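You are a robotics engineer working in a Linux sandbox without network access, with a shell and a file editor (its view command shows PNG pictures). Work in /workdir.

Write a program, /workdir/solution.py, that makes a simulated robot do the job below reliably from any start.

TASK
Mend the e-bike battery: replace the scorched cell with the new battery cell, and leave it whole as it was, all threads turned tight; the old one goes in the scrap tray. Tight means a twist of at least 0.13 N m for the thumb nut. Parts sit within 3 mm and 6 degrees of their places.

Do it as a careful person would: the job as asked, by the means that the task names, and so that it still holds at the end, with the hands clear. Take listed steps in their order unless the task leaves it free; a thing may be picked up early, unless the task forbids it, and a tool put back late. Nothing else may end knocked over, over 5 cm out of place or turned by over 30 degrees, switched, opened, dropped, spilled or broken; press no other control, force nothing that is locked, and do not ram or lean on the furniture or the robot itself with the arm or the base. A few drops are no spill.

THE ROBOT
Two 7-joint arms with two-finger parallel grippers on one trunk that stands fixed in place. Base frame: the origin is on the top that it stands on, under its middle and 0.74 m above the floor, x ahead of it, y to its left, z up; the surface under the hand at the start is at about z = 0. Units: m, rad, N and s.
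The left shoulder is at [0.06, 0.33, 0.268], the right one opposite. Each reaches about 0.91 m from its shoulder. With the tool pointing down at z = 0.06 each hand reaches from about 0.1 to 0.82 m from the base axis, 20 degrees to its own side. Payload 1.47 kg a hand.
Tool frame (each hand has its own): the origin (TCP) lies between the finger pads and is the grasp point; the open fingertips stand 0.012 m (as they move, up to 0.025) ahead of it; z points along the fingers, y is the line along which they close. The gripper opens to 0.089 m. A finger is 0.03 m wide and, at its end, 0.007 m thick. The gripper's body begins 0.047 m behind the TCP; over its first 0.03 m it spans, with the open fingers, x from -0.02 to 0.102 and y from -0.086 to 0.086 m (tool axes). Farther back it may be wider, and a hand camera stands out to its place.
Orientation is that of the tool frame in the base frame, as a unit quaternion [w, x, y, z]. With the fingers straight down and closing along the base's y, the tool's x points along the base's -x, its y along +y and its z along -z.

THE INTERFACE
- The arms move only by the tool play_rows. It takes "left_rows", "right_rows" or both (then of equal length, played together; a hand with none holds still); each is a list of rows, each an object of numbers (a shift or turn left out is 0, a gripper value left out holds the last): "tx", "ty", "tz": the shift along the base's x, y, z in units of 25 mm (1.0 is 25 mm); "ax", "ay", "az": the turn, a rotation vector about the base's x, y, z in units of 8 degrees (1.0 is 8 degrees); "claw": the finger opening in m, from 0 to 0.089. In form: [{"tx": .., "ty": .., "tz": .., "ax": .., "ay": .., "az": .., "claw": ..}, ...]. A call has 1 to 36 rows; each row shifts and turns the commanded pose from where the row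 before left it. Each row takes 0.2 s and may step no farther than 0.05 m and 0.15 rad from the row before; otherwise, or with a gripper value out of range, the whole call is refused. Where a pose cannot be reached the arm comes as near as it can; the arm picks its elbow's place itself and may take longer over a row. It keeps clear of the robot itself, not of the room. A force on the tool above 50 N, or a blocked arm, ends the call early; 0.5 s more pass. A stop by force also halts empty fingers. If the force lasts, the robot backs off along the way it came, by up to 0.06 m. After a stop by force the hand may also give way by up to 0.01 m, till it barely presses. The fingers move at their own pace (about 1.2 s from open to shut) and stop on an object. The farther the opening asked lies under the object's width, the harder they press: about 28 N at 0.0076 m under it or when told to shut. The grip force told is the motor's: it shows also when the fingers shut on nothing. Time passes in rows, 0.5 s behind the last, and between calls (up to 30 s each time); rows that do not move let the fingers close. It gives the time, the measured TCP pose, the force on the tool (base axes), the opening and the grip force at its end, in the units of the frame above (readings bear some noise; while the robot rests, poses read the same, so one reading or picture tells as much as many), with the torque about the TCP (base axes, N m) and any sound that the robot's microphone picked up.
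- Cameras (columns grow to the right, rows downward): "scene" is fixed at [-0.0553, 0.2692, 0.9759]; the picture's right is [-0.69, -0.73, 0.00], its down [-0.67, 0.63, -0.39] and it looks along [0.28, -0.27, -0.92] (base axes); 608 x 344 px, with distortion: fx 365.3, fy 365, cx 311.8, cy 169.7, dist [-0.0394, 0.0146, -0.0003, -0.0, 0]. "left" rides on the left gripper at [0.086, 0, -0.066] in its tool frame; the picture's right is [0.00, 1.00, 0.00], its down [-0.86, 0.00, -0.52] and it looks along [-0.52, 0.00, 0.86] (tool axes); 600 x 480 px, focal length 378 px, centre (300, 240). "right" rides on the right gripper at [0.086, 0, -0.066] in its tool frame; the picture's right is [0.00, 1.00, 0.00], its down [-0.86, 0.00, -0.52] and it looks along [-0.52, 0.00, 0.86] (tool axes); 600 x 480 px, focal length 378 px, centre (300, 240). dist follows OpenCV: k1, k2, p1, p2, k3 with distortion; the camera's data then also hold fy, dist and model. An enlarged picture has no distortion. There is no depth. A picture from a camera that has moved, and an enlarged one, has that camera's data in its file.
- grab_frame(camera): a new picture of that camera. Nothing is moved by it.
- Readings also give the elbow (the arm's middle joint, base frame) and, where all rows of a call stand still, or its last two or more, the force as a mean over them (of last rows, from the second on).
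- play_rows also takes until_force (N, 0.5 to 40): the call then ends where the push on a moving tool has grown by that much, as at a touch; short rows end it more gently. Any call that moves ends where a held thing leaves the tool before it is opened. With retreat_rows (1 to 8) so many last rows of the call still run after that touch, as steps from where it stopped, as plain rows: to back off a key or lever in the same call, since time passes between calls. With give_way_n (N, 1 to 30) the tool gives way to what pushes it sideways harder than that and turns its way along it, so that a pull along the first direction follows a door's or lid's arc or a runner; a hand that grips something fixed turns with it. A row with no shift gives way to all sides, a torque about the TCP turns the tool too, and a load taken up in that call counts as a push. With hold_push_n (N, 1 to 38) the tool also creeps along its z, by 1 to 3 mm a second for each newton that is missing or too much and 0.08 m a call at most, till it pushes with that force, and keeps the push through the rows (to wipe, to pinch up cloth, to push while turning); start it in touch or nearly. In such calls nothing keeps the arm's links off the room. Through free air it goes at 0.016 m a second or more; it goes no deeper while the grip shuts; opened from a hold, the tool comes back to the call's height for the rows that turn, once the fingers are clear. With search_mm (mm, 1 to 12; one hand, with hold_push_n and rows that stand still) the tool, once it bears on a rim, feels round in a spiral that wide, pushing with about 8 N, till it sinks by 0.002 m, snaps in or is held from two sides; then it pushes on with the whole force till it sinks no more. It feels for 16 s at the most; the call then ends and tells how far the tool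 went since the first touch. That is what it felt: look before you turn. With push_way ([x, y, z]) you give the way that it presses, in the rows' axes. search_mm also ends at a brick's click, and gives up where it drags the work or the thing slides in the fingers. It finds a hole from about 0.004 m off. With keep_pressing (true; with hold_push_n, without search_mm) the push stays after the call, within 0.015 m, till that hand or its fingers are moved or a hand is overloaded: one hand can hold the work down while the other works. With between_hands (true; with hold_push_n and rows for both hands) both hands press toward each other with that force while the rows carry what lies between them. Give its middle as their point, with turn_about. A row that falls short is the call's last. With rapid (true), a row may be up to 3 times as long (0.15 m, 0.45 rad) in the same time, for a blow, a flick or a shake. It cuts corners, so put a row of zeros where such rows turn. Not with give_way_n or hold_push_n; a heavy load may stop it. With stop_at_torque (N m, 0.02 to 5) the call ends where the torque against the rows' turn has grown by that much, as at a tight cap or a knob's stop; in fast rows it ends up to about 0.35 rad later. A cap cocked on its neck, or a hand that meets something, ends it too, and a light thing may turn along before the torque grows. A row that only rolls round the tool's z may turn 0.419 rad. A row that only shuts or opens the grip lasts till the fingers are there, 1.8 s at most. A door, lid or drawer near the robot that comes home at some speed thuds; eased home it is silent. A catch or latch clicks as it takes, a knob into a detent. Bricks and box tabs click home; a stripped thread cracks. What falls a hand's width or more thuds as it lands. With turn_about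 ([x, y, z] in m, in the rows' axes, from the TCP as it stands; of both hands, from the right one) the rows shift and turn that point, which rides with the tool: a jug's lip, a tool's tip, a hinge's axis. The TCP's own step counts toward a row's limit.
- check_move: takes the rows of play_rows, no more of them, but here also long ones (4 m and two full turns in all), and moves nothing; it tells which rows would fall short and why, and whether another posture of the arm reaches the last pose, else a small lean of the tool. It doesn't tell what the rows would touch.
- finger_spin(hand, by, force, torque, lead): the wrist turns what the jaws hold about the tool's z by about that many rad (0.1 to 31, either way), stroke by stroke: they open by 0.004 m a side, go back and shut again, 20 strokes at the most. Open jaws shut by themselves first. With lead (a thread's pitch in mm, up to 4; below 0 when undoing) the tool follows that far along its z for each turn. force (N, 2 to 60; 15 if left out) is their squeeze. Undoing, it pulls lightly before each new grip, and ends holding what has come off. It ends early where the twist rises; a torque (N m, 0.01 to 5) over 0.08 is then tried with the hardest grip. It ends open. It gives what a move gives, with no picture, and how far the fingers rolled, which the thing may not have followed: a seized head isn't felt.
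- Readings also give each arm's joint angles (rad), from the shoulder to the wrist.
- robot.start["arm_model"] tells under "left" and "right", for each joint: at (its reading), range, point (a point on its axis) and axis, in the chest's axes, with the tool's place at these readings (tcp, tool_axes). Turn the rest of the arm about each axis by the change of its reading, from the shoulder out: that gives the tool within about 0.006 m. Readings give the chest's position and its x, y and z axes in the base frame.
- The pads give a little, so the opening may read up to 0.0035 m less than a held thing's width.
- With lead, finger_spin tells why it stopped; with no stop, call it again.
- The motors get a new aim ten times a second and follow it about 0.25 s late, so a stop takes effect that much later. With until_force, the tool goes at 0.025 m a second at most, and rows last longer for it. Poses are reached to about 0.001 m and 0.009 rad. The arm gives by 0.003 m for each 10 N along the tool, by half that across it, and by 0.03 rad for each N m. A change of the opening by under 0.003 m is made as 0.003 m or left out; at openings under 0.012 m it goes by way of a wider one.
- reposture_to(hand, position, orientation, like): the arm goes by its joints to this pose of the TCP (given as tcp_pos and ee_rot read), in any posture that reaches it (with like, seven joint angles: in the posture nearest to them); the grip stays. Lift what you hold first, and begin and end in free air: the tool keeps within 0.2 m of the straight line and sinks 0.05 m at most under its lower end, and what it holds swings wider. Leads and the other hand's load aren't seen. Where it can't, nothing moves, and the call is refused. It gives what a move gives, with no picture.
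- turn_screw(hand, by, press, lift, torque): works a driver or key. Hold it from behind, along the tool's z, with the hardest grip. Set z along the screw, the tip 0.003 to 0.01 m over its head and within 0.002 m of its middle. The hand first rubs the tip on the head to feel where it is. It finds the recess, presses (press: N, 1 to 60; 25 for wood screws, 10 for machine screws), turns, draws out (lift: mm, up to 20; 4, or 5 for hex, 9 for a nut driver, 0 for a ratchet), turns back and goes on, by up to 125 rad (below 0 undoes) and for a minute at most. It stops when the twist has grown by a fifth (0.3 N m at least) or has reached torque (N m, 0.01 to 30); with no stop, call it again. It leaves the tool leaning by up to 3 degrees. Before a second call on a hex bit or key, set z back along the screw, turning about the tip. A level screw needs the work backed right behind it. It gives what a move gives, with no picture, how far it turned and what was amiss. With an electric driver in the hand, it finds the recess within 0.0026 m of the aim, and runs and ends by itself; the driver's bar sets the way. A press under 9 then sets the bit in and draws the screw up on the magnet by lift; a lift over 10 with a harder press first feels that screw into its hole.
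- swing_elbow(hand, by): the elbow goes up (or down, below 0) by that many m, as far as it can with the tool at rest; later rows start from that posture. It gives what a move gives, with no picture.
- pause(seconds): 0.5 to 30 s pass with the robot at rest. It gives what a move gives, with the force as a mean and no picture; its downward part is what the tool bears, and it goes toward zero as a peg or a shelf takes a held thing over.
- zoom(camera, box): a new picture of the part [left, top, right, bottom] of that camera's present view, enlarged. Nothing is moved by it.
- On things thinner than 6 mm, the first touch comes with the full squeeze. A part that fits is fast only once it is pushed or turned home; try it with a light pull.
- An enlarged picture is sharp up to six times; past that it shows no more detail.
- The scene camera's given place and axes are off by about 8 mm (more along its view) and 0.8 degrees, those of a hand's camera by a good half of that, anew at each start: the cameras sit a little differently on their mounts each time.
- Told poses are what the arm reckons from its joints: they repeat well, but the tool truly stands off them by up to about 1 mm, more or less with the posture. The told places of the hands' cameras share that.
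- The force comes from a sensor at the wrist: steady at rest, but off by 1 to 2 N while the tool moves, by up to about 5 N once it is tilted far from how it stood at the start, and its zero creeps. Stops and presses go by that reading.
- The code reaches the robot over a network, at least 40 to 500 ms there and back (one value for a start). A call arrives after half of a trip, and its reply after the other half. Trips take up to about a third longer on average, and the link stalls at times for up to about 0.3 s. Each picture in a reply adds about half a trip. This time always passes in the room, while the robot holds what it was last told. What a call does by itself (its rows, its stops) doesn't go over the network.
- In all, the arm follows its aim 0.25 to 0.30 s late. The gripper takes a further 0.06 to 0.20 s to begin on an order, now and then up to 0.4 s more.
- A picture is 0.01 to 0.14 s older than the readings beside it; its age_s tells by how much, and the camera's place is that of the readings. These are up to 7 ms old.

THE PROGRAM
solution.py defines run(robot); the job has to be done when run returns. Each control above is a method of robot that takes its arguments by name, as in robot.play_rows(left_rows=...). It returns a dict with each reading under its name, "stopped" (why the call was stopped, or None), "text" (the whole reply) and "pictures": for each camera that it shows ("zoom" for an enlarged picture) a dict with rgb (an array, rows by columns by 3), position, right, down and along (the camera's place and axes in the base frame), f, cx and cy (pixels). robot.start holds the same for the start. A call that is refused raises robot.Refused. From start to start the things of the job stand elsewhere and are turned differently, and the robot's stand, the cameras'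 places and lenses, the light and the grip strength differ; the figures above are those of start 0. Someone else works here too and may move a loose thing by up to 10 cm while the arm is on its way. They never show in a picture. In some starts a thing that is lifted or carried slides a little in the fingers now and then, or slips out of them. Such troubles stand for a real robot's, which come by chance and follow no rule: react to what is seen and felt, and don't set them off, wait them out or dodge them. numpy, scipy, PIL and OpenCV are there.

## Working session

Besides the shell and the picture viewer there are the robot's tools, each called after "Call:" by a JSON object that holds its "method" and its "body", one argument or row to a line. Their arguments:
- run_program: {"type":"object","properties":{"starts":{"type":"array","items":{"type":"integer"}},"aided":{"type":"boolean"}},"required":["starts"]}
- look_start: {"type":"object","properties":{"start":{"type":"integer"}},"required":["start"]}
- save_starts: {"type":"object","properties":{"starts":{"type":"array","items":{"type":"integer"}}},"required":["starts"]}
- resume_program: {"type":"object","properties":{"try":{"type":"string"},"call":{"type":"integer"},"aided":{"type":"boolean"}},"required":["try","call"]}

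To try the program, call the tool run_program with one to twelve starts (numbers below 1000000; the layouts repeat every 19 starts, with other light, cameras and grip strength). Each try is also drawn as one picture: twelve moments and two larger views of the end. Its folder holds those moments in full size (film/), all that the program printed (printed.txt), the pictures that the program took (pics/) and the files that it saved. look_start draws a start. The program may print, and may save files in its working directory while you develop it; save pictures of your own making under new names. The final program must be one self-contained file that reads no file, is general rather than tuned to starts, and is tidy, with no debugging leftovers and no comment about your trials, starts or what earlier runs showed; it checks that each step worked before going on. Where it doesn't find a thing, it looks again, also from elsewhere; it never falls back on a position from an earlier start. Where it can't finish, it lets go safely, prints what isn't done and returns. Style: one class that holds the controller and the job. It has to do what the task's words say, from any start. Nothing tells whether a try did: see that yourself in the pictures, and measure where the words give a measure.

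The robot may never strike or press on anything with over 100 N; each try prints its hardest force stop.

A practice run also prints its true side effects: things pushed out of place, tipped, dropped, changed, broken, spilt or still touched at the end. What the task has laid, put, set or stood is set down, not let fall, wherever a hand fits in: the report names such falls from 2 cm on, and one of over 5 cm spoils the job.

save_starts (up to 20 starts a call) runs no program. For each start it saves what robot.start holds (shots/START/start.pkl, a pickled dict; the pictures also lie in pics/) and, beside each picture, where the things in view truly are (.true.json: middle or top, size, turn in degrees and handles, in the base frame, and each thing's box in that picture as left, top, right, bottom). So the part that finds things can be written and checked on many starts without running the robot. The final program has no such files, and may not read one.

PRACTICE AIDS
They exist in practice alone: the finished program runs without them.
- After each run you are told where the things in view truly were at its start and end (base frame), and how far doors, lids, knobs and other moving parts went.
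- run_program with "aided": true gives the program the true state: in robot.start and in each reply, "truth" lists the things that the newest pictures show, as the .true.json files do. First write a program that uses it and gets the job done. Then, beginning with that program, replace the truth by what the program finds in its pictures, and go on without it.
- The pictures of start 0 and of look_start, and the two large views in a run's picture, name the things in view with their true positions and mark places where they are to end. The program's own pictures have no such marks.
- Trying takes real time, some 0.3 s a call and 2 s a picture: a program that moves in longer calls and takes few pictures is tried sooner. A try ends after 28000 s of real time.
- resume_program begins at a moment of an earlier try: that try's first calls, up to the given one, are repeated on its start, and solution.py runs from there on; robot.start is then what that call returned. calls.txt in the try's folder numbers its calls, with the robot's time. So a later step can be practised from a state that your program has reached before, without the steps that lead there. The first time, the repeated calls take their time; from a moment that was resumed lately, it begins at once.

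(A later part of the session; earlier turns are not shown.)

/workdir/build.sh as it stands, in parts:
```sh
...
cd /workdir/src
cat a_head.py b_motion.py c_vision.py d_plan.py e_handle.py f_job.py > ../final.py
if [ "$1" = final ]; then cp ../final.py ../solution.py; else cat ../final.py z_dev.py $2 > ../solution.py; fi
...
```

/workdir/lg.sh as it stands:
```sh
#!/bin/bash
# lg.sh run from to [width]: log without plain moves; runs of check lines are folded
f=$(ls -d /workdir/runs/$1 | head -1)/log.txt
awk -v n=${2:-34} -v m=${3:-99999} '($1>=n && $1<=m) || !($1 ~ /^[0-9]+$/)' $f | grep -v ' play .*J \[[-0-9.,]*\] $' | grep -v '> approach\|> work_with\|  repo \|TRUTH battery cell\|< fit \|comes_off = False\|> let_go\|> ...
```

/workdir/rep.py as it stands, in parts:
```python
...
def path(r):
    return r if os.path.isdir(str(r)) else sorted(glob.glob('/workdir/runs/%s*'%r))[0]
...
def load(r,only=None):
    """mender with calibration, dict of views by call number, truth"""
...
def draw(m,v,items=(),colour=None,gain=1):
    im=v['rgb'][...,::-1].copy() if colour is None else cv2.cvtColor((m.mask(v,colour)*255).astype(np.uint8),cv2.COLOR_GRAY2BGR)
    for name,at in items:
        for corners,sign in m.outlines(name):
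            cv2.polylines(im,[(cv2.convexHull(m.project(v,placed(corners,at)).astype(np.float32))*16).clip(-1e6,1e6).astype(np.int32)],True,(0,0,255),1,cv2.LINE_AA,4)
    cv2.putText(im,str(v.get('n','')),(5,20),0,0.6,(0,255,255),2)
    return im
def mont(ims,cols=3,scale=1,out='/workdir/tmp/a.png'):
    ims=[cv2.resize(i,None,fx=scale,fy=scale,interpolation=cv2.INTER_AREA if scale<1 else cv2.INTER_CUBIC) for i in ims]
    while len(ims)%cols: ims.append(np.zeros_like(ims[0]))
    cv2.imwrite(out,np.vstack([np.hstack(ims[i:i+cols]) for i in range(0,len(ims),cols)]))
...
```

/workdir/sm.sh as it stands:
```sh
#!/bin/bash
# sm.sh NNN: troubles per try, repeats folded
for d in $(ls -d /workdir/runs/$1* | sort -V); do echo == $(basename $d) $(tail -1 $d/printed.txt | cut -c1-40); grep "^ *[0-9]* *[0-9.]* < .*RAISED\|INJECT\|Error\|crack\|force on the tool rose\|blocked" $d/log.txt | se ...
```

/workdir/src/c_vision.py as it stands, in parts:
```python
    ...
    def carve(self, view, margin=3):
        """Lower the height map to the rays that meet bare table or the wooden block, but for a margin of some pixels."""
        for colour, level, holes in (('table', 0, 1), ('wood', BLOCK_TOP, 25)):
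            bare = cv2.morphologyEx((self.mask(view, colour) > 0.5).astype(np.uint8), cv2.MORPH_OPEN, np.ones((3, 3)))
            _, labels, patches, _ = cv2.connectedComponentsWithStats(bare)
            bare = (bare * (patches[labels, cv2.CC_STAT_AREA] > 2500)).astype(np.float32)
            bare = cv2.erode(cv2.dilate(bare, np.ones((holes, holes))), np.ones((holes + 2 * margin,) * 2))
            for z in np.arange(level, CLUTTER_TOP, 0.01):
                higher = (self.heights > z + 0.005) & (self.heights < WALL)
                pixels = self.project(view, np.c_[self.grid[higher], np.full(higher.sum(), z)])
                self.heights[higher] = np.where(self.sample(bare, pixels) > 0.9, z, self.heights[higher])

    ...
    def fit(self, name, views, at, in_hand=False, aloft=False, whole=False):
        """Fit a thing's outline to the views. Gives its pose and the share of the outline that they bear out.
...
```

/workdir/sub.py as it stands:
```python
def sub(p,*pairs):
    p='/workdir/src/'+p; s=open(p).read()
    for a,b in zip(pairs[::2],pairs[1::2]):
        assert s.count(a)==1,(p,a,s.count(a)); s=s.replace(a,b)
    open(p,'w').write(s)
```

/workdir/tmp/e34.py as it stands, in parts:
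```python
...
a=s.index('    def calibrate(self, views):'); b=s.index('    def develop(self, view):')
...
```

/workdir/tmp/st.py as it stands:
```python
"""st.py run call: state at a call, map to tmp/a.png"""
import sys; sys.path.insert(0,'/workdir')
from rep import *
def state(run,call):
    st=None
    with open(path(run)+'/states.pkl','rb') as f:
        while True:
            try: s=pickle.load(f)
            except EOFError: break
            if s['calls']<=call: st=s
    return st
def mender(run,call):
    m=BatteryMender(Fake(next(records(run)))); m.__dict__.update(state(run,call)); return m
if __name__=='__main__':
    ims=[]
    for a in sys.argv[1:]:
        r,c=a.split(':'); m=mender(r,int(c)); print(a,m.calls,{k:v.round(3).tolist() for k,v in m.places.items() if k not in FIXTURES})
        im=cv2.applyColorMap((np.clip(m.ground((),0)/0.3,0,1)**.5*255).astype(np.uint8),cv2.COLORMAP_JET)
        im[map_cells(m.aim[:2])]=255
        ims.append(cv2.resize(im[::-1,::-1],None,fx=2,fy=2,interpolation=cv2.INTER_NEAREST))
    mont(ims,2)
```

View /workdir/tmp/a.png

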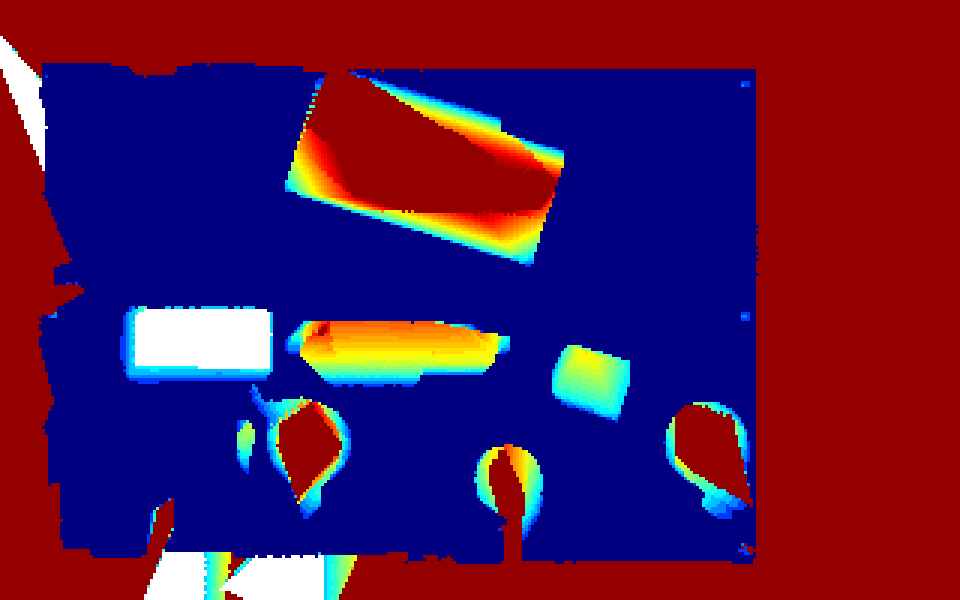

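```bash
cd /workdir && python - <<'E'
import json,glob
n=0
for f in glob.glob('shots/*/pics/*.true.json')+glob.glob('shots/*/*.true.json'):
    d=json.load(open(f)); L=d if isinstance(d,list) else d.get('things',d)
    for t in L:
        if isinstance(t,dict) and 'block' in t.get('name',''):
            print(t); n+=1
    if n>2: break
E
cat > tmp/q4.py <<'E'
import sys; sys.path.insert(0,'/workdir'); sys.path.insert(0,'/workdir/tmp')
from st import *
r='064_start348'; m,V=load(r,{229,232,242,253,260,269,328})
m.__dict__.update(state(r,276))
for z in (.047,.049,.051,.053,.055,.057):
    print(z,[(lambda a,s:(a[:2].round(3).tolist(),round(float(s),2)))(*m.fit('new cell',[V[n]],np.array([.226,.42,z,0,0]),whole=True)) for n in (229,232,242,253,260)])
E
python tmp/q4.py
```

```text
{'name': 'cell block', 'centre': [0.275, 0.46, 0.011], 'size': [0.224, 0.096, 0.022], 'yaw': -90.0, 'tilt': 0, 'foot_top_z': [0.0, 0.022], 'box': [176, 139, 204, 172]}
{'name': 'cell block', 'centre': [0.275, 0.46, 0.011], 'size': [0.224, 0.096, 0.022], 'yaw': -90.0, 'tilt': 0, 'foot_top_z': [0.0, 0.022]}
{'name': 'cell block', 'centre': [0.275, 0.46, 0.011], 'size': [0.224, 0.096, 0.022], 'yaw': -90.0, 'tilt': 0, 'foot_top_z': [0.0, 0.022]}
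0.047 [([0.224, 0.423], 0.6), ([0.222, 0.424], 0.93), ([0.23, 0.425], 0.85), ([0.223, 0.426], 0.95), ([0.231, 0.427], 0.8)]
0.049 [([0.224, 0.423], 0.61), ([0.223, 0.424], 0.93), ([0.228, 0.423], 0.93), ([0.223, 0.425], 0.96), ([0.23, 0.425], 0.83)]
0.051 [([0.224, 0.423], 0.66), ([0.225, 0.423], 0.93), ([0.227, 0.421], 0.93), ([0.224, 0.423], 0.98), ([0.229, 0.423], 0.86)]
0.053 [([0.225, 0.423], 0.66), ([0.226, 0.423], 0.94), ([0.226, 0.42], 0.88), ([0.225, 0.421], 0.96), ([0.228, 0.421], 0.84)]
0.055 [([0.225, 0.423], 0.65), ([0.227, 0.422], 0.93), ([0.225, 0.418], 0.74), ([0.225, 0.42], 0.85), ([0.227, 0.42], 0.67)]
0.057 [([0.226, 0.423], 0.61), ([0.228, 0.422], 0.93), ([0.225, 0.418], 0.7), ([0.226, 0.419], 0.77), ([0.226, 0.42], 0.59)]
```

```bash
cd /workdir && cat > tmp/e48.py <<'E'
from sub import sub
sub('c_vision.py', "meet bare table or the wooden block, but for a margin of some pixels.", "meet bare table or the wooden block, but for a margin in pixels.")
E
PYTHONPATH=. python tmp/e48.py && ./build.sh && awk 'length>120' final.py; timeout 500 python mock.py q 4 6 2>&1 | tail -4
```

```text
1646 final.py
layout 4 The battery is mended.
    [('r', [0.398, 0.371, 0.07, 34.106, -15.0])] 6s
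layout 6 The battery is mended.
    [('l', [0.076, 0.443, 0.068, -97.824, -30.0]), ('r', [0.3, 0.23, 0.07, -68.199, 0.0])] 9s
```

Call:
{"method": "run_program", "body": {
  "starts": [350,351,352,353,354,355,356,357,358,359,360,361],
  "aided": false
}}

```text
start 350: the program ran to its end; ended at 876 s after 366 calls; force stops 0; side effects: none; picture: runs/065_start350/film.png
truly, at the start (base frame, m): battery cell middle [0.442, 0.303, 0.035], turned 10.0 degrees; battery cover middle [0.275, 0.08, 0.06], turned -90.0 degrees; pack scrap top [0.257, -0.247, 0.004], turned -81.0 degrees; battery leaflet middle [0.483, 0.001, 0.133], turned -92.0 degrees; scrap tray middle [0.257, -0.247, 0.013], turned -81.0 degrees; cell block middle [0.275, 0.41, 0.011], turned -90.0 degrees
truly, at the end (base frame, m): battery cell middle [0.275, 0.093, 0.043], turned 102.0 degrees; battery cover middle [0.275, 0.08, 0.06], turned -90.0 degrees; scorched cell middle [0.257, -0.249, 0.039], turned -157.0 degrees; pack scrap top [0.257, -0.247, 0.004], turned -81.0 degrees; scrap tray middle [0.257, -0.247, 0.013], turned -81.0 degrees
The battery is mended.

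start 351: the program ran to its end; ended at 859 s after 471 calls; force stops 0; side effects: none; picture: runs/065_start351/film.png
truly, at the start (base frame, m): battery cell middle [0.149, 0.305, 0.035], turned 153.0 degrees; battery cover middle [0.275, 0.13, 0.06], turned -90.0 degrees; pack scrap top [0.143, -0.111, 0.004], turned -57.0 degrees; battery leaflet middle [0.485, 0.001, 0.133], turned -70.0 degrees; cell block middle [0.275, 0.46, 0.011], turned -90.0 degrees
truly, at the end (base frame, m): battery cell middle [0.275, 0.142, 0.043], turned -140.0 degrees; battery cover middle [0.275, 0.13, 0.06], turned -90.0 degrees; scorched cell middle [0.143, -0.112, 0.039], turned -110.0 degrees; pack scrap top [0.143, -0.111, 0.004], turned -57.0 degrees
The battery is mended.

start 352: the program ran to its end; ended at 877 s after 408 calls; force stops 0; side effects: none; picture: runs/065_start352/film.png
truly, at the start (base frame, m): battery cell middle [0.211, 0.025, 0.035], turned 41.0 degrees; battery cover middle [0.275, 0.03, 0.06], turned -90.0 degrees; pack scrap top [0.146, -0.098, 0.004], turned 10.0 degrees; battery leaflet middle [0.495, -0.024, 0.133], turned -91.0 degrees; scrap tray middle [0.146, -0.098, 0.013], turned 10.0 degrees; cell block middle [0.275, 0.36, 0.011], turned -90.0 degrees
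truly, at the end (base frame, m): battery cell middle [0.275, 0.042, 0.043], turned 19.0 degrees; battery cover middle [0.275, 0.03, 0.06], turned -90.0 degrees; scorched cell middle [0.148, -0.098, 0.039], turned -110.0 degrees; pack scrap top [0.146, -0.098, 0.004], turned 10.0 degrees; battery leaflet middle [0.495, -0.024, 0.133], turned -91.0 degrees
The battery is mended.

start 353: the program ran to its end; ended at 1065 s after 488 calls; force stops 0; side effects: none; picture: runs/065_start353/film.png
truly, at the start (base frame, m): battery cell middle [0.032, 0.243, 0.035], turned 152.0 degrees; battery cover middle [0.175, 0.13, 0.06], turned -90.0 degrees; pack scrap top [0.105, -0.154, 0.004], turned -126.0 degrees; battery leaflet middle [0.441, 0.091, 0.133], turned -84.0 degrees; cell block middle [0.175, 0.46, 0.011], turned -90.0 degrees
truly, at the end (base frame, m): battery cell middle [0.175, 0.142, 0.043], turned -8.0 degrees; battery cover middle [0.175, 0.13, 0.06], turned -90.0 degrees; scorched cell middle [0.105, -0.153, 0.039], turned -98.0 degrees; pack scrap top [0.105, -0.154, 0.004], turned -126.0 degrees
The battery is mended.

start 354: the program ran to its end; ended at 873 s after 390 calls; force stops 0; side effects: none; picture: runs/065_start354/film.png
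truly, at the start (base frame, m): battery cell middle [0.026, 0.244, 0.035], turned 63.0 degrees; battery cover middle [0.225, 0.13, 0.06], turned -90.0 degrees; pack scrap top [0.147, -0.186, 0.004], turned -54.0 degrees; battery leaflet middle [0.508, 0.011, 0.133], turned -101.0 degrees; cell block middle [0.225, 0.46, 0.011], turned -90.0 degrees; scrap tray middle [0.147, -0.186, 0.013], turned -54.0 degrees
truly, at the end (base frame, m): battery cell middle [0.225, 0.142, 0.043], turned -109.0 degrees; battery cover middle [0.225, 0.13, 0.06], turned -90.0 degrees; scorched cell middle [0.146, -0.186, 0.039], turned -121.0 degrees; pack scrap top [0.147, -0.186, 0.004], turned -54.0 degrees
The battery is mended.

start 355: the program ran to its end; ended at 849 s after 400 calls; force stops 0; side effects: none; picture: runs/065_start355/film.png
truly, at the start (base frame, m): battery cover middle [0.225, 0.18, 0.06], turned -90.0 degrees; pack scrap top [0.209, -0.077, 0.004], turned -110.0 degrees; battery leaflet middle [0.484, 0.25, 0.133], turned -82.0 degrees; cell block middle [0.225, 0.51, 0.011], turned -90.0 degrees; scrap tray middle [0.209, -0.077, 0.013], turned -110.0 degrees
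truly, at the end (base frame, m): battery cell middle [0.224, 0.192, 0.043], turned -142.0 degrees; battery cell middle [0.225, 0.144, 0.043], turned -90.0 degrees; battery cell middle [0.225, 0.12, 0.043], turned -90.0 degrees; battery cell middle [0.225, 0.096, 0.043], turned -90.0 degrees; battery cell middle [0.225, 0.072, 0.043], turned -90.0 degrees; contact rail middle [0.225, 0.18, 0.083], turned -90.0 degrees; battery cover middle [0.225, 0.18, 0.06], turned -90.0 degrees; scorched cell middle [0.21, -0.077, 0.039], turned -114.0 degrees; pack scrap top [0.209, -0.077, 0.004], turned -110.0 degrees
The battery is mended.

start 356: the program ran to its end; ended at 902 s after 397 calls; force stops 0; side effects: none; picture: runs/065_start356/film.png
truly, at the start (base frame, m): battery cell middle [0.154, 0.226, 0.035], turned -45.0 degrees; battery cover middle [0.275, 0.03, 0.06], turned -90.0 degrees; pack scrap top [0.376, 0.003, 0.004], turned 89.0 degrees; battery leaflet middle [0.581, -0.081, 0.133], turned -100.0 degrees; scrap tray middle [0.376, 0.003, 0.013], turned 89.0 degrees; cell block middle [0.275, 0.36, 0.011], turned -90.0 degrees
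truly, at the end (base frame, m): battery cell middle [0.275, 0.042, 0.043], turned -52.0 degrees; battery cover middle [0.275, 0.03, 0.06], turned -90.0 degrees; scorched cell middle [0.375, 0.003, 0.039], turned -134.0 degrees; pack scrap top [0.376, 0.003, 0.004], turned 89.0 degrees; battery leaflet middle [0.581, -0.081, 0.133], turned -100.0 degrees
The battery is mended.

start 357: the program ran to its end; ended at 850 s after 356 calls; force stops 0; side effects: none; picture: runs/065_start357/film.png
truly, at the start (base frame, m): battery cell middle [0.33, 0.149, 0.035], turned 93.0 degrees; battery cover middle [0.225, 0.08, 0.06], turned -90.0 degrees; pack scrap top [0.199, -0.169, 0.004], turned -90.0 degrees; battery leaflet middle [0.495, 0.021, 0.133], turned -78.0 degrees; cell block middle [0.225, 0.41, 0.011], turned -90.0 degrees
truly, at the end (base frame, m): battery cell middle [0.225, 0.092, 0.043], turned 33.0 degrees; battery cover middle [0.225, 0.08, 0.06], turned -90.0 degrees; scorched cell middle [0.199, -0.168, 0.039], turned -131.0 degrees; pack scrap top [0.199, -0.169, 0.004], turned -90.0 degrees; scrap tray middle [0.199, -0.169, 0.013], turned -90.0 degrees
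The battery is mended.

start 358: the program ran to its end; ended at 788 s after 367 calls; force stops 0; side effects: none; picture: runs/065_start358/film.png
truly, at the start (base frame, m): battery cell middle [0.178, 0.047, 0.035], turned 148.0 degrees; battery cover middle [0.275, 0.03, 0.06], turned -90.0 degrees; pack scrap top [0.157, -0.16, 0.004], turned -66.0 degrees; battery leaflet middle [0.52, 0.039, 0.133], turned -75.0 degrees; scrap tray middle [0.157, -0.16, 0.013], turned -66.0 degrees; cell block middle [0.275, 0.36, 0.011], turned -90.0 degrees
truly, at the end (base frame, m): battery cell middle [0.275, 0.042, 0.043], turned 120.0 degrees; battery cover middle [0.275, 0.03, 0.06], turned -90.0 degrees; scorched cell middle [0.157, -0.16, 0.039], turned -120.0 degrees; pack scrap top [0.157, -0.16, 0.004], turned -66.0 degrees
The battery is mended.

start 359: the program ran to its end; ended at 809 s after 377 calls; force stops 0; side effects: none; picture: runs/065_start359/film.png
truly, at the start (base frame, m): battery cell middle [0.188, 0.028, 0.035], turned 70.0 degrees; battery cover middle [0.275, 0.03, 0.06], turned -90.0 degrees; pack scrap top [0.159, -0.239, 0.004], turned -96.0 degrees; battery leaflet middle [0.583, -0.027, 0.133], turned -100.0 degrees; cell block middle [0.275, 0.36, 0.011], turned -90.0 degrees; scrap tray middle [0.159, -0.239, 0.013], turned -96.0 degrees
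truly, at the end (base frame, m): battery cell middle [0.275, 0.042, 0.043], turned 45.0 degrees; battery cover middle [0.275, 0.03, 0.06], turned -90.0 degrees; scorched cell middle [0.169, -0.23, 0.039], turned -131.0 degrees; pack scrap top [0.159, -0.239, 0.004], turned -96.0 degrees; scrap tray middle [0.159, -0.239, 0.013], turned -96.0 degrees
The battery is mended.

start 360: the program ran to its end; ended at 891 s after 400 calls; force stops 0; side effects: none; picture: runs/065_start360/film.png
truly, at the start (base frame, m): battery cell middle [0.232, 0.197, 0.035], turned 17.0 degrees; battery cover middle [0.175, 0.03, 0.06], turned -90.0 degrees; pack scrap top [0.299, -0.229, 0.004], turned -51.0 degrees; battery leaflet middle [0.505, 0.107, 0.133], turned -93.0 degrees; scrap tray middle [0.299, -0.229, 0.013], turned -51.0 degrees
truly, at the end (base frame, m): battery cell middle [0.175, 0.042, 0.043], turned 20.0 degrees; battery cover middle [0.175, 0.03, 0.06], turned -90.0 degrees; scorched cell middle [0.297, -0.228, 0.039], turned -155.0 degrees; pack scrap top [0.299, -0.229, 0.004], turned -51.0 degrees; scrap tray middle [0.299, -0.229, 0.013], turned -51.0 degrees
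The battery is mended.

start 361: the program ran to its end; ended at 814 s after 398 calls; force stops 0; side effects: none; picture: runs/065_start361/film.png
truly, at the start (base frame, m): battery cell middle [0.003, 0.233, 0.035], turned -59.0 degrees; battery cover middle [0.225, 0.08, 0.06], turned -90.0 degrees; pack scrap top [0.175, -0.213, 0.004], turned -69.0 degrees; battery leaflet middle [0.472, 0.137, 0.133], turned -101.0 degrees; scrap tray middle [0.175, -0.213, 0.013], turned -69.0 degrees; cell block middle [0.225, 0.41, 0.011], turned -90.0 degrees
truly, at the end (base frame, m): battery cell middle [0.225, 0.092, 0.043], turned 97.0 degrees; battery cover middle [0.225, 0.08, 0.06], turned -90.0 degrees; scorched cell middle [0.175, -0.212, 0.039], turned -135.0 degrees; pack scrap top [0.175, -0.213, 0.004], turned -69.0 degrees; scrap tray middle [0.175, -0.213, 0.013], turned -69.0 degrees
The battery is mended.
```

```bash
cd /workdir; cp -r src src_065; ./sm.sh 065; grep -l leant runs/065*/log.txt; grep -c "heard: snap" runs/06[45]*/log.txt | tr '\n' ' '; echo; grep -h "stop_at_torque': 0.2\|stop_at_torque': 0.18" runs/065_start355/log.txt | sed 's/  */ /g' | cut -c1-420; tail -12 runs/065_start355/log.txt | sed 's/  */ /g' | cut -c1-200
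```

```text
== 065_start350 The battery is mended.
== 065_start351 The battery is mended.
== 065_start352 The battery is mended.
223 the fingers met something on the way to the bar
== 065_start353 The battery is mended.
50 the cover slipped
== 065_start354 The battery is mended.
== 065_start355 The battery is mended.
== 065_start356 The battery is mended.
224 the bar slipped; 245 the bar sits askew in the hand
== 065_start357 The battery is mended.
== 065_start358 The battery is mended.
== 065_start359 The battery is mended.
== 065_start360 The battery is mended.
149 the bar slipped; 192 the old cell slipped
== 065_start361 The battery is mended.
runs/064_start338/log.txt:1 runs/064_start339/log.txt:1 runs/064_start340/log.txt:1 runs/064_start341/log.txt:1 runs/064_start342/log.txt:1 runs/064_start343/log.txt:1 runs/064_start344/log.txt:1 runs/064_start345/log.txt:1 runs/064_start346/log.txt:1 runs/064_start347/log.txt:1 runs/064_start348/log.txt:1 runs/064_start349/log.txt:1 runs/065_start350/log.txt:1 runs/065_start351/log.txt:1 runs/065_start352/log.txt:1 runs/065_start353/log.txt:1 runs/065_start354/log.txt:1 runs/065_start355/log.txt:1 runs/065_start356/log.txt:1 runs/065_start357/log.txt:1 runs/065_start358/log.txt:1 runs/065_start359/log.txt:1 runs/065_start360/log.txt:1 runs/065_start361/log.txt:1 
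 322 670.2 play 36 {'stop_at_torque': 0.24} aim [ 0.2253 0.3173 0.1145 -89.3336 0. ] at [0.2252, 0.317, 0.1144] w 0.0201 g 27.9 F [0.2, -0.3, 0.3] J [1.0,0.9,0.5,1.2,-0.4,1.2,-0.9] !! stopped in row 10 (right hand): the torque grew by the amount asked; the commanded pose is now the measured one
 376 801.1 play 36 {'stop_at_torque': 0.24} aim [ 0.2255 0.0433 0.1145 -83.762 0. ] at [0.2253, 0.0428, 0.1139] w 0.0201 g 28.3 F [-1.0, -2.6, 0.4] J [0.6,-0.0,0.6,2.4,0.0,0.7,-1.1] !! stopped in row 18 (right hand): the torque grew by the amount asked; the commanded pose is now the measured one
 394 838.6 play 34 {'until_force': 3.0} aim [ 0.2255 0.182 0.0662 -90.1535 0. ] at [0.2251, 0.1811, 0.0854] w 0.0561 g 26.9 F [0.1, -0.5, -1.6] J [0.6,0.5,0.7,1.9,-0.4,0.9,-0.0] !! stopped in row 31 (
 394 838.6 < touch_down [ 0.2255 0.182 0.0842 -90.1535 0. ] = 0.001195 
 394 838.6 < seat = [[ 0.2255 0.182 0.201 -90.1535 0.1295], [ 0.2255 0.182 0.0842 -90.1535 0.1295]] (0.6s)
 395 840.5 play 10 {'until_force': 33} aim [ 0.2251 0.1811 0.0554 -90. 0. ] at [0.2248, 0.181, 0.0835] w 0.0561 g 27.7 F [0.4, 3.3, -4.9] J [0.6,0.5,0.7,1.9,-0.4,0.8,-0.0] !! heard: snap | stopped in 
 395 840.5 > let_go
 396 842.1 play 1 aim [ 0.2248 0.181 0.0835 -89.8379 -0.1621] at [0.2253, 0.1819, 0.0844] w 0.0888 g 0.1 F [0.1, 0.2, 0.0] J [0.6,0.5,0.7,1.9,-0.4,0.9,-0.0] 
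 397 843.4 play 3 aim [ 0.2248 0.1813 0.1935 -89.8379 -0.1621] at [0.2248, 0.1821, 0.1945] w 0.0888 g 0.0 F [0.7, 0.5, 0.0] J [0.6,0.3,0.8,1.8,-0.3,1.1,-0.1] 
 397 843.4 > approach [[[ 0.38 -0.33 0.36 -180. 0. ]]]
 399 848.0 play 18 aim [ 0.38 -0.33 0.36 -180. 0. ] at [0.3804, -0.3292, 0.3603] w 0.0888 g 0.1 F [0.3, 0.2, -0.2] J [-0.1,-0.5,0.1,2.1,0.0,1.5,-0.0] 
 399 848.0 < approach = [[ 0.38 -0.33 0.36 -180. 0. ]] 
 400 849.1 repo 0 {'position': [0.38, -0.33, 0.38], 'like': [0.0, -0.5, 0.0, 2.1, 0.0, 1.5, 0.0]} aim [ 0.38 -0.33 0.36 -180. 0. ] at [0.3797, -0.3297, 0.3799] w 0.0888 g 0.0 F [0.2, 0.2, -0.1] J [-0.
 400 849.1 END real 845 s lens [ 0.0045 -0.0018 0.0017 0.0007 0.0016 -0.001 ]
```

View /workdir/runs/065_start355/film.png

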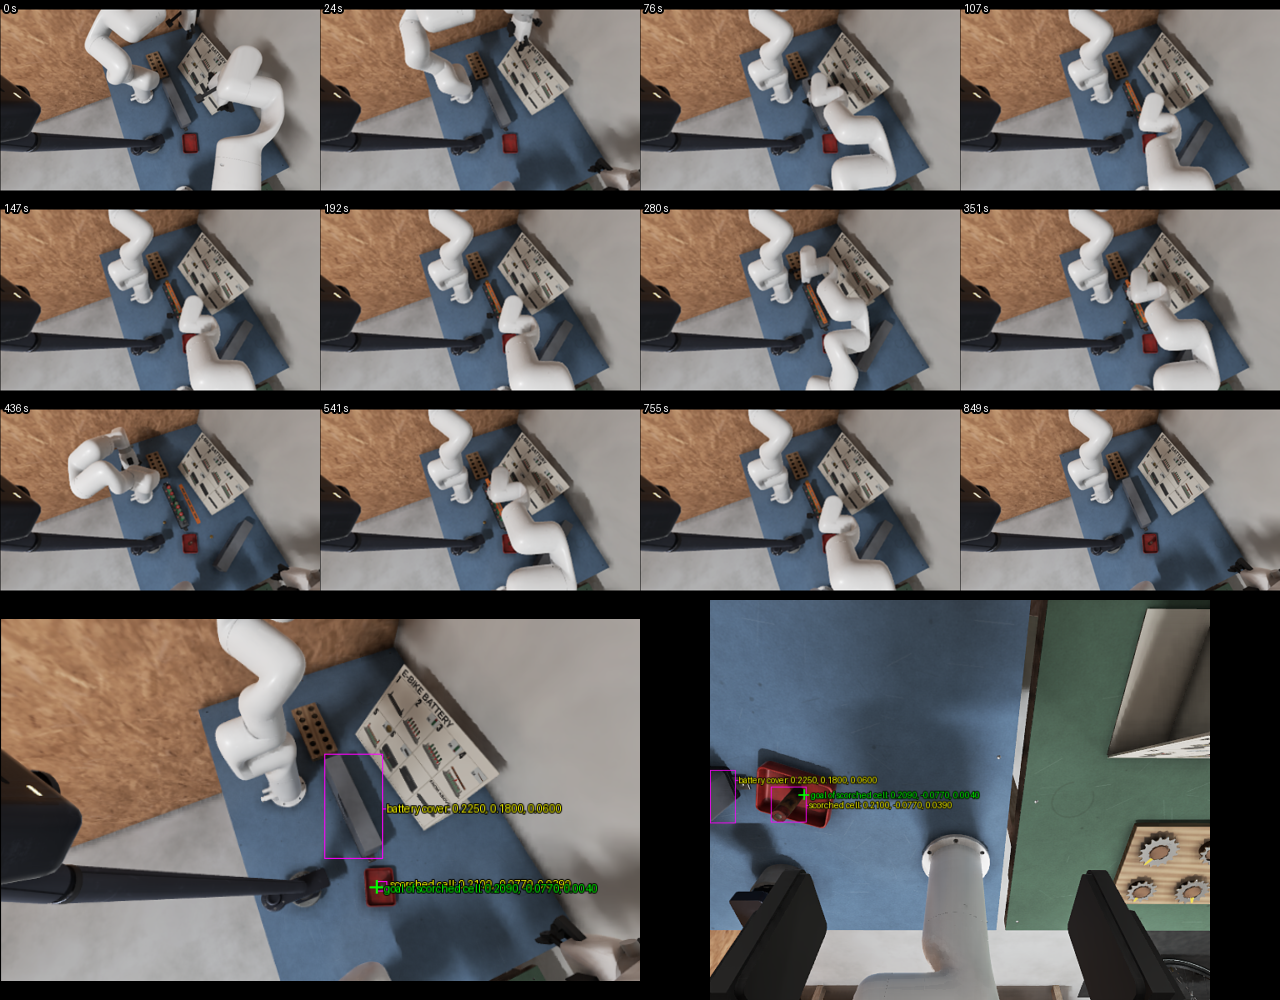

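```bash
cd /workdir && ./lg.sh 065_start356 222 272 210 | grep -v "check\|RAISED"; for r in 356 360; do grep -A1 "> measure_load" runs/065_start$r/log.txt | grep "< fit bar" | sed 's/  */ /g'; done; ./lg.sh 065_start353 48 75 200 | grep -v "check" | head -24; grep -c "check:" runs/065*/log.txt | tr '\n' ' '
```

```text
 224 489.6 play 5 {'until_force': 38} aim [0.1602 -0.0106 0.0494 -90.0822 0.] at [0.1596, -0.0111, 0.0502] w 0.0 g 14.7 F [0.0, 0.1, -0.1] J [0.8,-0.1,0.4,2.7,0.1,0.5,-0.3] !! stopped in row 5: the held thing l
 224 489.6 > recover
 227 492.4 < spot bar [<view 227>] [0.1596 -0.0111 0.027 -90.1624 0.0816] 0.3 = [[0.1611 -0.0111 0.0043 -90.4735 0.], 0.9935] (1.9s)
 227 492.4 > put_on bar
 227 492.4 > fetch bar 0
 227 492.4 > pick bar ~ 0.045
 233 506.3 < approach = [[0.162 0.0989 0.1374 -270.4735 0.], [0.1611 -0.0111 0.1374 -270.4735 0.], [0.1611 -0.0111 0.0274 -270.4735 0.], [0.1611 -0.0111 0.0494 -270.4735 0.], [0.1611 -0.0111 0.0494 -270.4735 0.
 234 506.3 < spot bar [<view 234>] [0.1611 -0.0111 0.0043 -90.4735 0.] 0.14 = [[0.1607 -0.0112 0.0043 -90.6165 0.], 0.9831] (0.8s)
 242 518.5 > seat [[[0.2763 0.0312 0.1414 89.8678 -0.0979], [0.2763 0.0312 0.1057 89.8678 -0.0979]]] 0.003
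 244 522.2 < approach = [[0.2763 0.0312 0.1414 -270.1322 -0.0979], [0.2763 0.0312 0.1057 -270.1322 -0.0979]] 
 244 522.2 > measure_load
 245 522.2 > recover
 245 522.2 > put_aside
 245 522.2 > put ~
 247 531.1 < approach = [[0.16 0.04 0.0474 -89.9384 0.], [0.16 0.04 0.0274 -89.9384 0.], [0.16 0.04 0.1075 -89.9384 0.], [0.16 0.04 0.0274 -89.9384 0.]] (0.6s)
 248 533.4 play 10 {'until_force': 3.0} aim [0.16 0.04 0.0095 -89.9384 0.] at [0.1598, 0.0423, 0.0282] w 0.0239 g 27.7 F [-0.1, 0.0, 0.2] J [1.2,0.1,0.1,2.6,-0.0,0.4,-0.2] !! stopped in row 7: touch
 248 533.4 < touch_down [0.16 0.04 0.0274 -89.9384 0.] = 0.00075 
 251 536.6 < spot bar [<view 251>] [0.1598 0.0423 0.005 -90.4049 0.] 0.14 = [[0.16 0.0423 0.0043 -90.3352 0.], 0.9935] (1.1s)
 251 536.6 > put_on bar
 251 536.6 > fetch bar 0
 251 536.6 > pick bar ~ 0.045
 254 541.8 < approach = [[0.1594 -0.0677 0.1374 -90.3352 0.], [0.16 0.0423 0.1374 -90.3352 0.], [0.16 0.0423 0.0274 -90.3352 0.], [0.16 0.0423 0.0494 -90.3352 0.], [0.16 0.0423 0.0494 -90.3352 0.]] 
 255 541.8 < spot bar [<view 255>] [0.16 0.0423 0.0043 -90.3352 0.] 0.14 = [[0.1601 0.042 0.0043 -90.2839 0.], 0.983] (0.7s)
 263 553.9 > seat [[[0.2763 0.0312 0.1414 89.8678 -0.0979], [0.2763 0.0312 0.1057 89.8678 -0.0979]]] 0.003
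 265 561.9 < approach = [[0.2763 0.0312 0.1414 -270.1322 -0.0979], [0.2763 0.0312 0.1057 -270.1322 -0.0979]] (0.5s)
 265 561.9 > measure_load
 268 565.5 play 14 {'until_force': 3.0} aim [0.2763 0.0321 0.0879 -270.1322 0.7535] at [0.276, 0.0331, 0.1266] w 0.0239 g 27.9 F [0.1, -0.4, 0.0] J [0.8,-0.0,0.3,2.4,0.0,0.8,2.6] !! stopped in row 6: touch
 268 565.5 < touch_down [0.2763 0.0321 0.1059 -270.1322 0.7535] = 0.02073 
 269 566.9 play 10 {'until_force': 6} aim [0.2763 0.0321 0.0879 -270.1322 0.7535] at [0.2766, 0.033, 0.1252] w 0.0239 g 28.1 F [-0.2, -1.7, 0.8] J [0.8,-0.0,0.3,2.4,-0.0,0.8,2.6] !! stopped in row 3: touch
 269 566.9 < touch_down [0.2763 0.0321 0.1059 -270.1322 0.7535] 6 = 0.01933 
 270 570.5 play 3 {'hold_push_n': 8, 'search_mm': 5, 'push_way': [0, 0, -1]} aim [0.2766 0.033 0.1252 -269.8375 0.5674] at [0.2756, 0.0316, 0.1068] w 0.0239 g 27.5 F [0.0, 0.2, 2.0] J [0.8,0.0,0.3,2.4,-0.0,0.7,
 148 367.2 < fit bar [<view 148>] [ 0.2763 0.0295 0.0827 -90.1322 0.1556] = [[ 0.2763 0.0313 0.0825 -90.1322 -0.0979], 0.9932] 
 245 522.2 < fit bar [<view 245>] [ 0.2772 0.0301 0.1182 -269.9715 0.1989] = [[ 0.2772 0.0294 0.1191 -269.9715 -1.407 ], 0.4629] 
 266 561.9 < fit bar [<view 266>] [ 0.2764 0.0299 0.1189 -270.2088 0.0372] = [[ 0.2764 0.0294 0.1187 -270.2088 -0.7163], 0.5137] 
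 148 372.2 < fit bar [<view 148>] [ 0.1745 0.0316 0.0826 -89.8338 0.32 ] = [[ 0.1745 0.0302 0.0829 -89.8338 0.5887], 0.9772] 
 263 555.8 < fit bar [<view 263>] [ 0.174 0.0299 0.1183 -89.9932 0.3071] = [[ 0.174 0.0297 0.1184 -89.9932 0.6511], 0.9903] 
 48 90.2 > put_aside
 48 90.2 > put ~
 50 96.0 play 36 aim [0.38 -0.28 0.107 -165.6378 0.] at [0.2231, -0.0664, 0.1312] w 0.0 g 4.9 F [-0.4, 0.2, 0.0] J [0.6,-0.4,0.4,2.7,0.2,0.8,-0.2] !! stopped in row 19: the held thing left the tool; t
 50 96.0 < approach RAISED the cover slipped out of the fingers
 50 96.0 < put RAISED the cover slipped out of the fingers
 50 96.0 < put_aside RAISED the cover slipped out of the fingers
 50 96.0 < take_off RAISED the cover slipped out of the fingers
 50 96.0 > recover
 53 98.7 > recover
 56 107.0 < spot cover [<view 56>] [0.2231 -0.0664 0.1072 -117.5811 -0.098] 0.3 = [[0.246 -0.0322 0.046 -95.0316 0.], 0.8743] (2.8s)
 56 107.0 > take_off cover
 56 107.0 > take_off first nut
 56 107.0 > unscrew first nut
 59 117.1 < approach = [[0.1745 -0.0069 0.1445 -19.5049 0.], [0.1745 -0.0069 0.1145 -19.5049 0.], [0.1745 -0.0069 0.1145 -199.5049 0.], [0.1745 -0.0069 0.1445 -199.5049 0.]] 
runs/065_start350/log.txt:0 runs/065_start351/log.txt:76 runs/065_start352/log.txt:0 runs/065_start353/log.txt:23 runs/065_start354/log.txt:8 runs/065_start355/log.txt:10 runs/065_start356/log.txt:0 runs/065_start357/log.txt:0 runs/065_start358/log.txt:0 runs/065_start359/log.txt:0 runs/065_start360/log.txt:0 runs/065_start361/log.txt:11 
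```

```bash
cd /workdir && cat > tmp/q5.py <<'E'
import sys; sys.path.insert(0,'/workdir'); sys.path.insert(0,'/workdir/tmp')
from st import *
r='065_start356'; m,V=load(r,{148,245,266})
A={148:[0.2763,0.0313,0.0825,-90.1322,-0.0979],245:[0.2772,0.0294,0.1191,-269.9715,-1.407],266:[0.2764,0.0294,0.1187,-270.2088,-0.7163]}
mont([draw(m,V[n],[('bar',np.array(A[n]))],c) for c in (None,'orange') for n in A],3,.85)
E
python tmp/q5.py; ./lg.sh 065_start356 270 276 300
```

```text
 270 570.5 play 3 {'hold_push_n': 8, 'search_mm': 5, 'push_way': [0, 0, -1]} aim [0.2766 0.033 0.1252 -269.8375 0.5674] at [0.2756, 0.0316, 0.1068] w 0.0239 g 27.5 F [0.0, 0.2, 2.0] J [0.8,0.0,0.3,2.4,-0.0,0.7,2.6] !! the right tool went since the first touch: [-0.0008, -0.0013, -0.018] | stopped in
 273 574.5 > put_on second nut
 273 574.5 > fetch second nut 0
 273 574.5 > pick second nut ~ 0.04
 276 579.5 < approach = [[0.3698 -0.192 0.1075 -320.9902 0.], [0.3698 -0.192 0.0675 -320.9902 0.], [0.3698 -0.192 0.0275 -320.9902 0.], [0.3698 -0.192 0.0275 -230.9902 0.], [0.3698 -0.192 0.0495 -230.9902 0.], [0.3698 -0.192 0.0495 -230.9902 0.]] 
```

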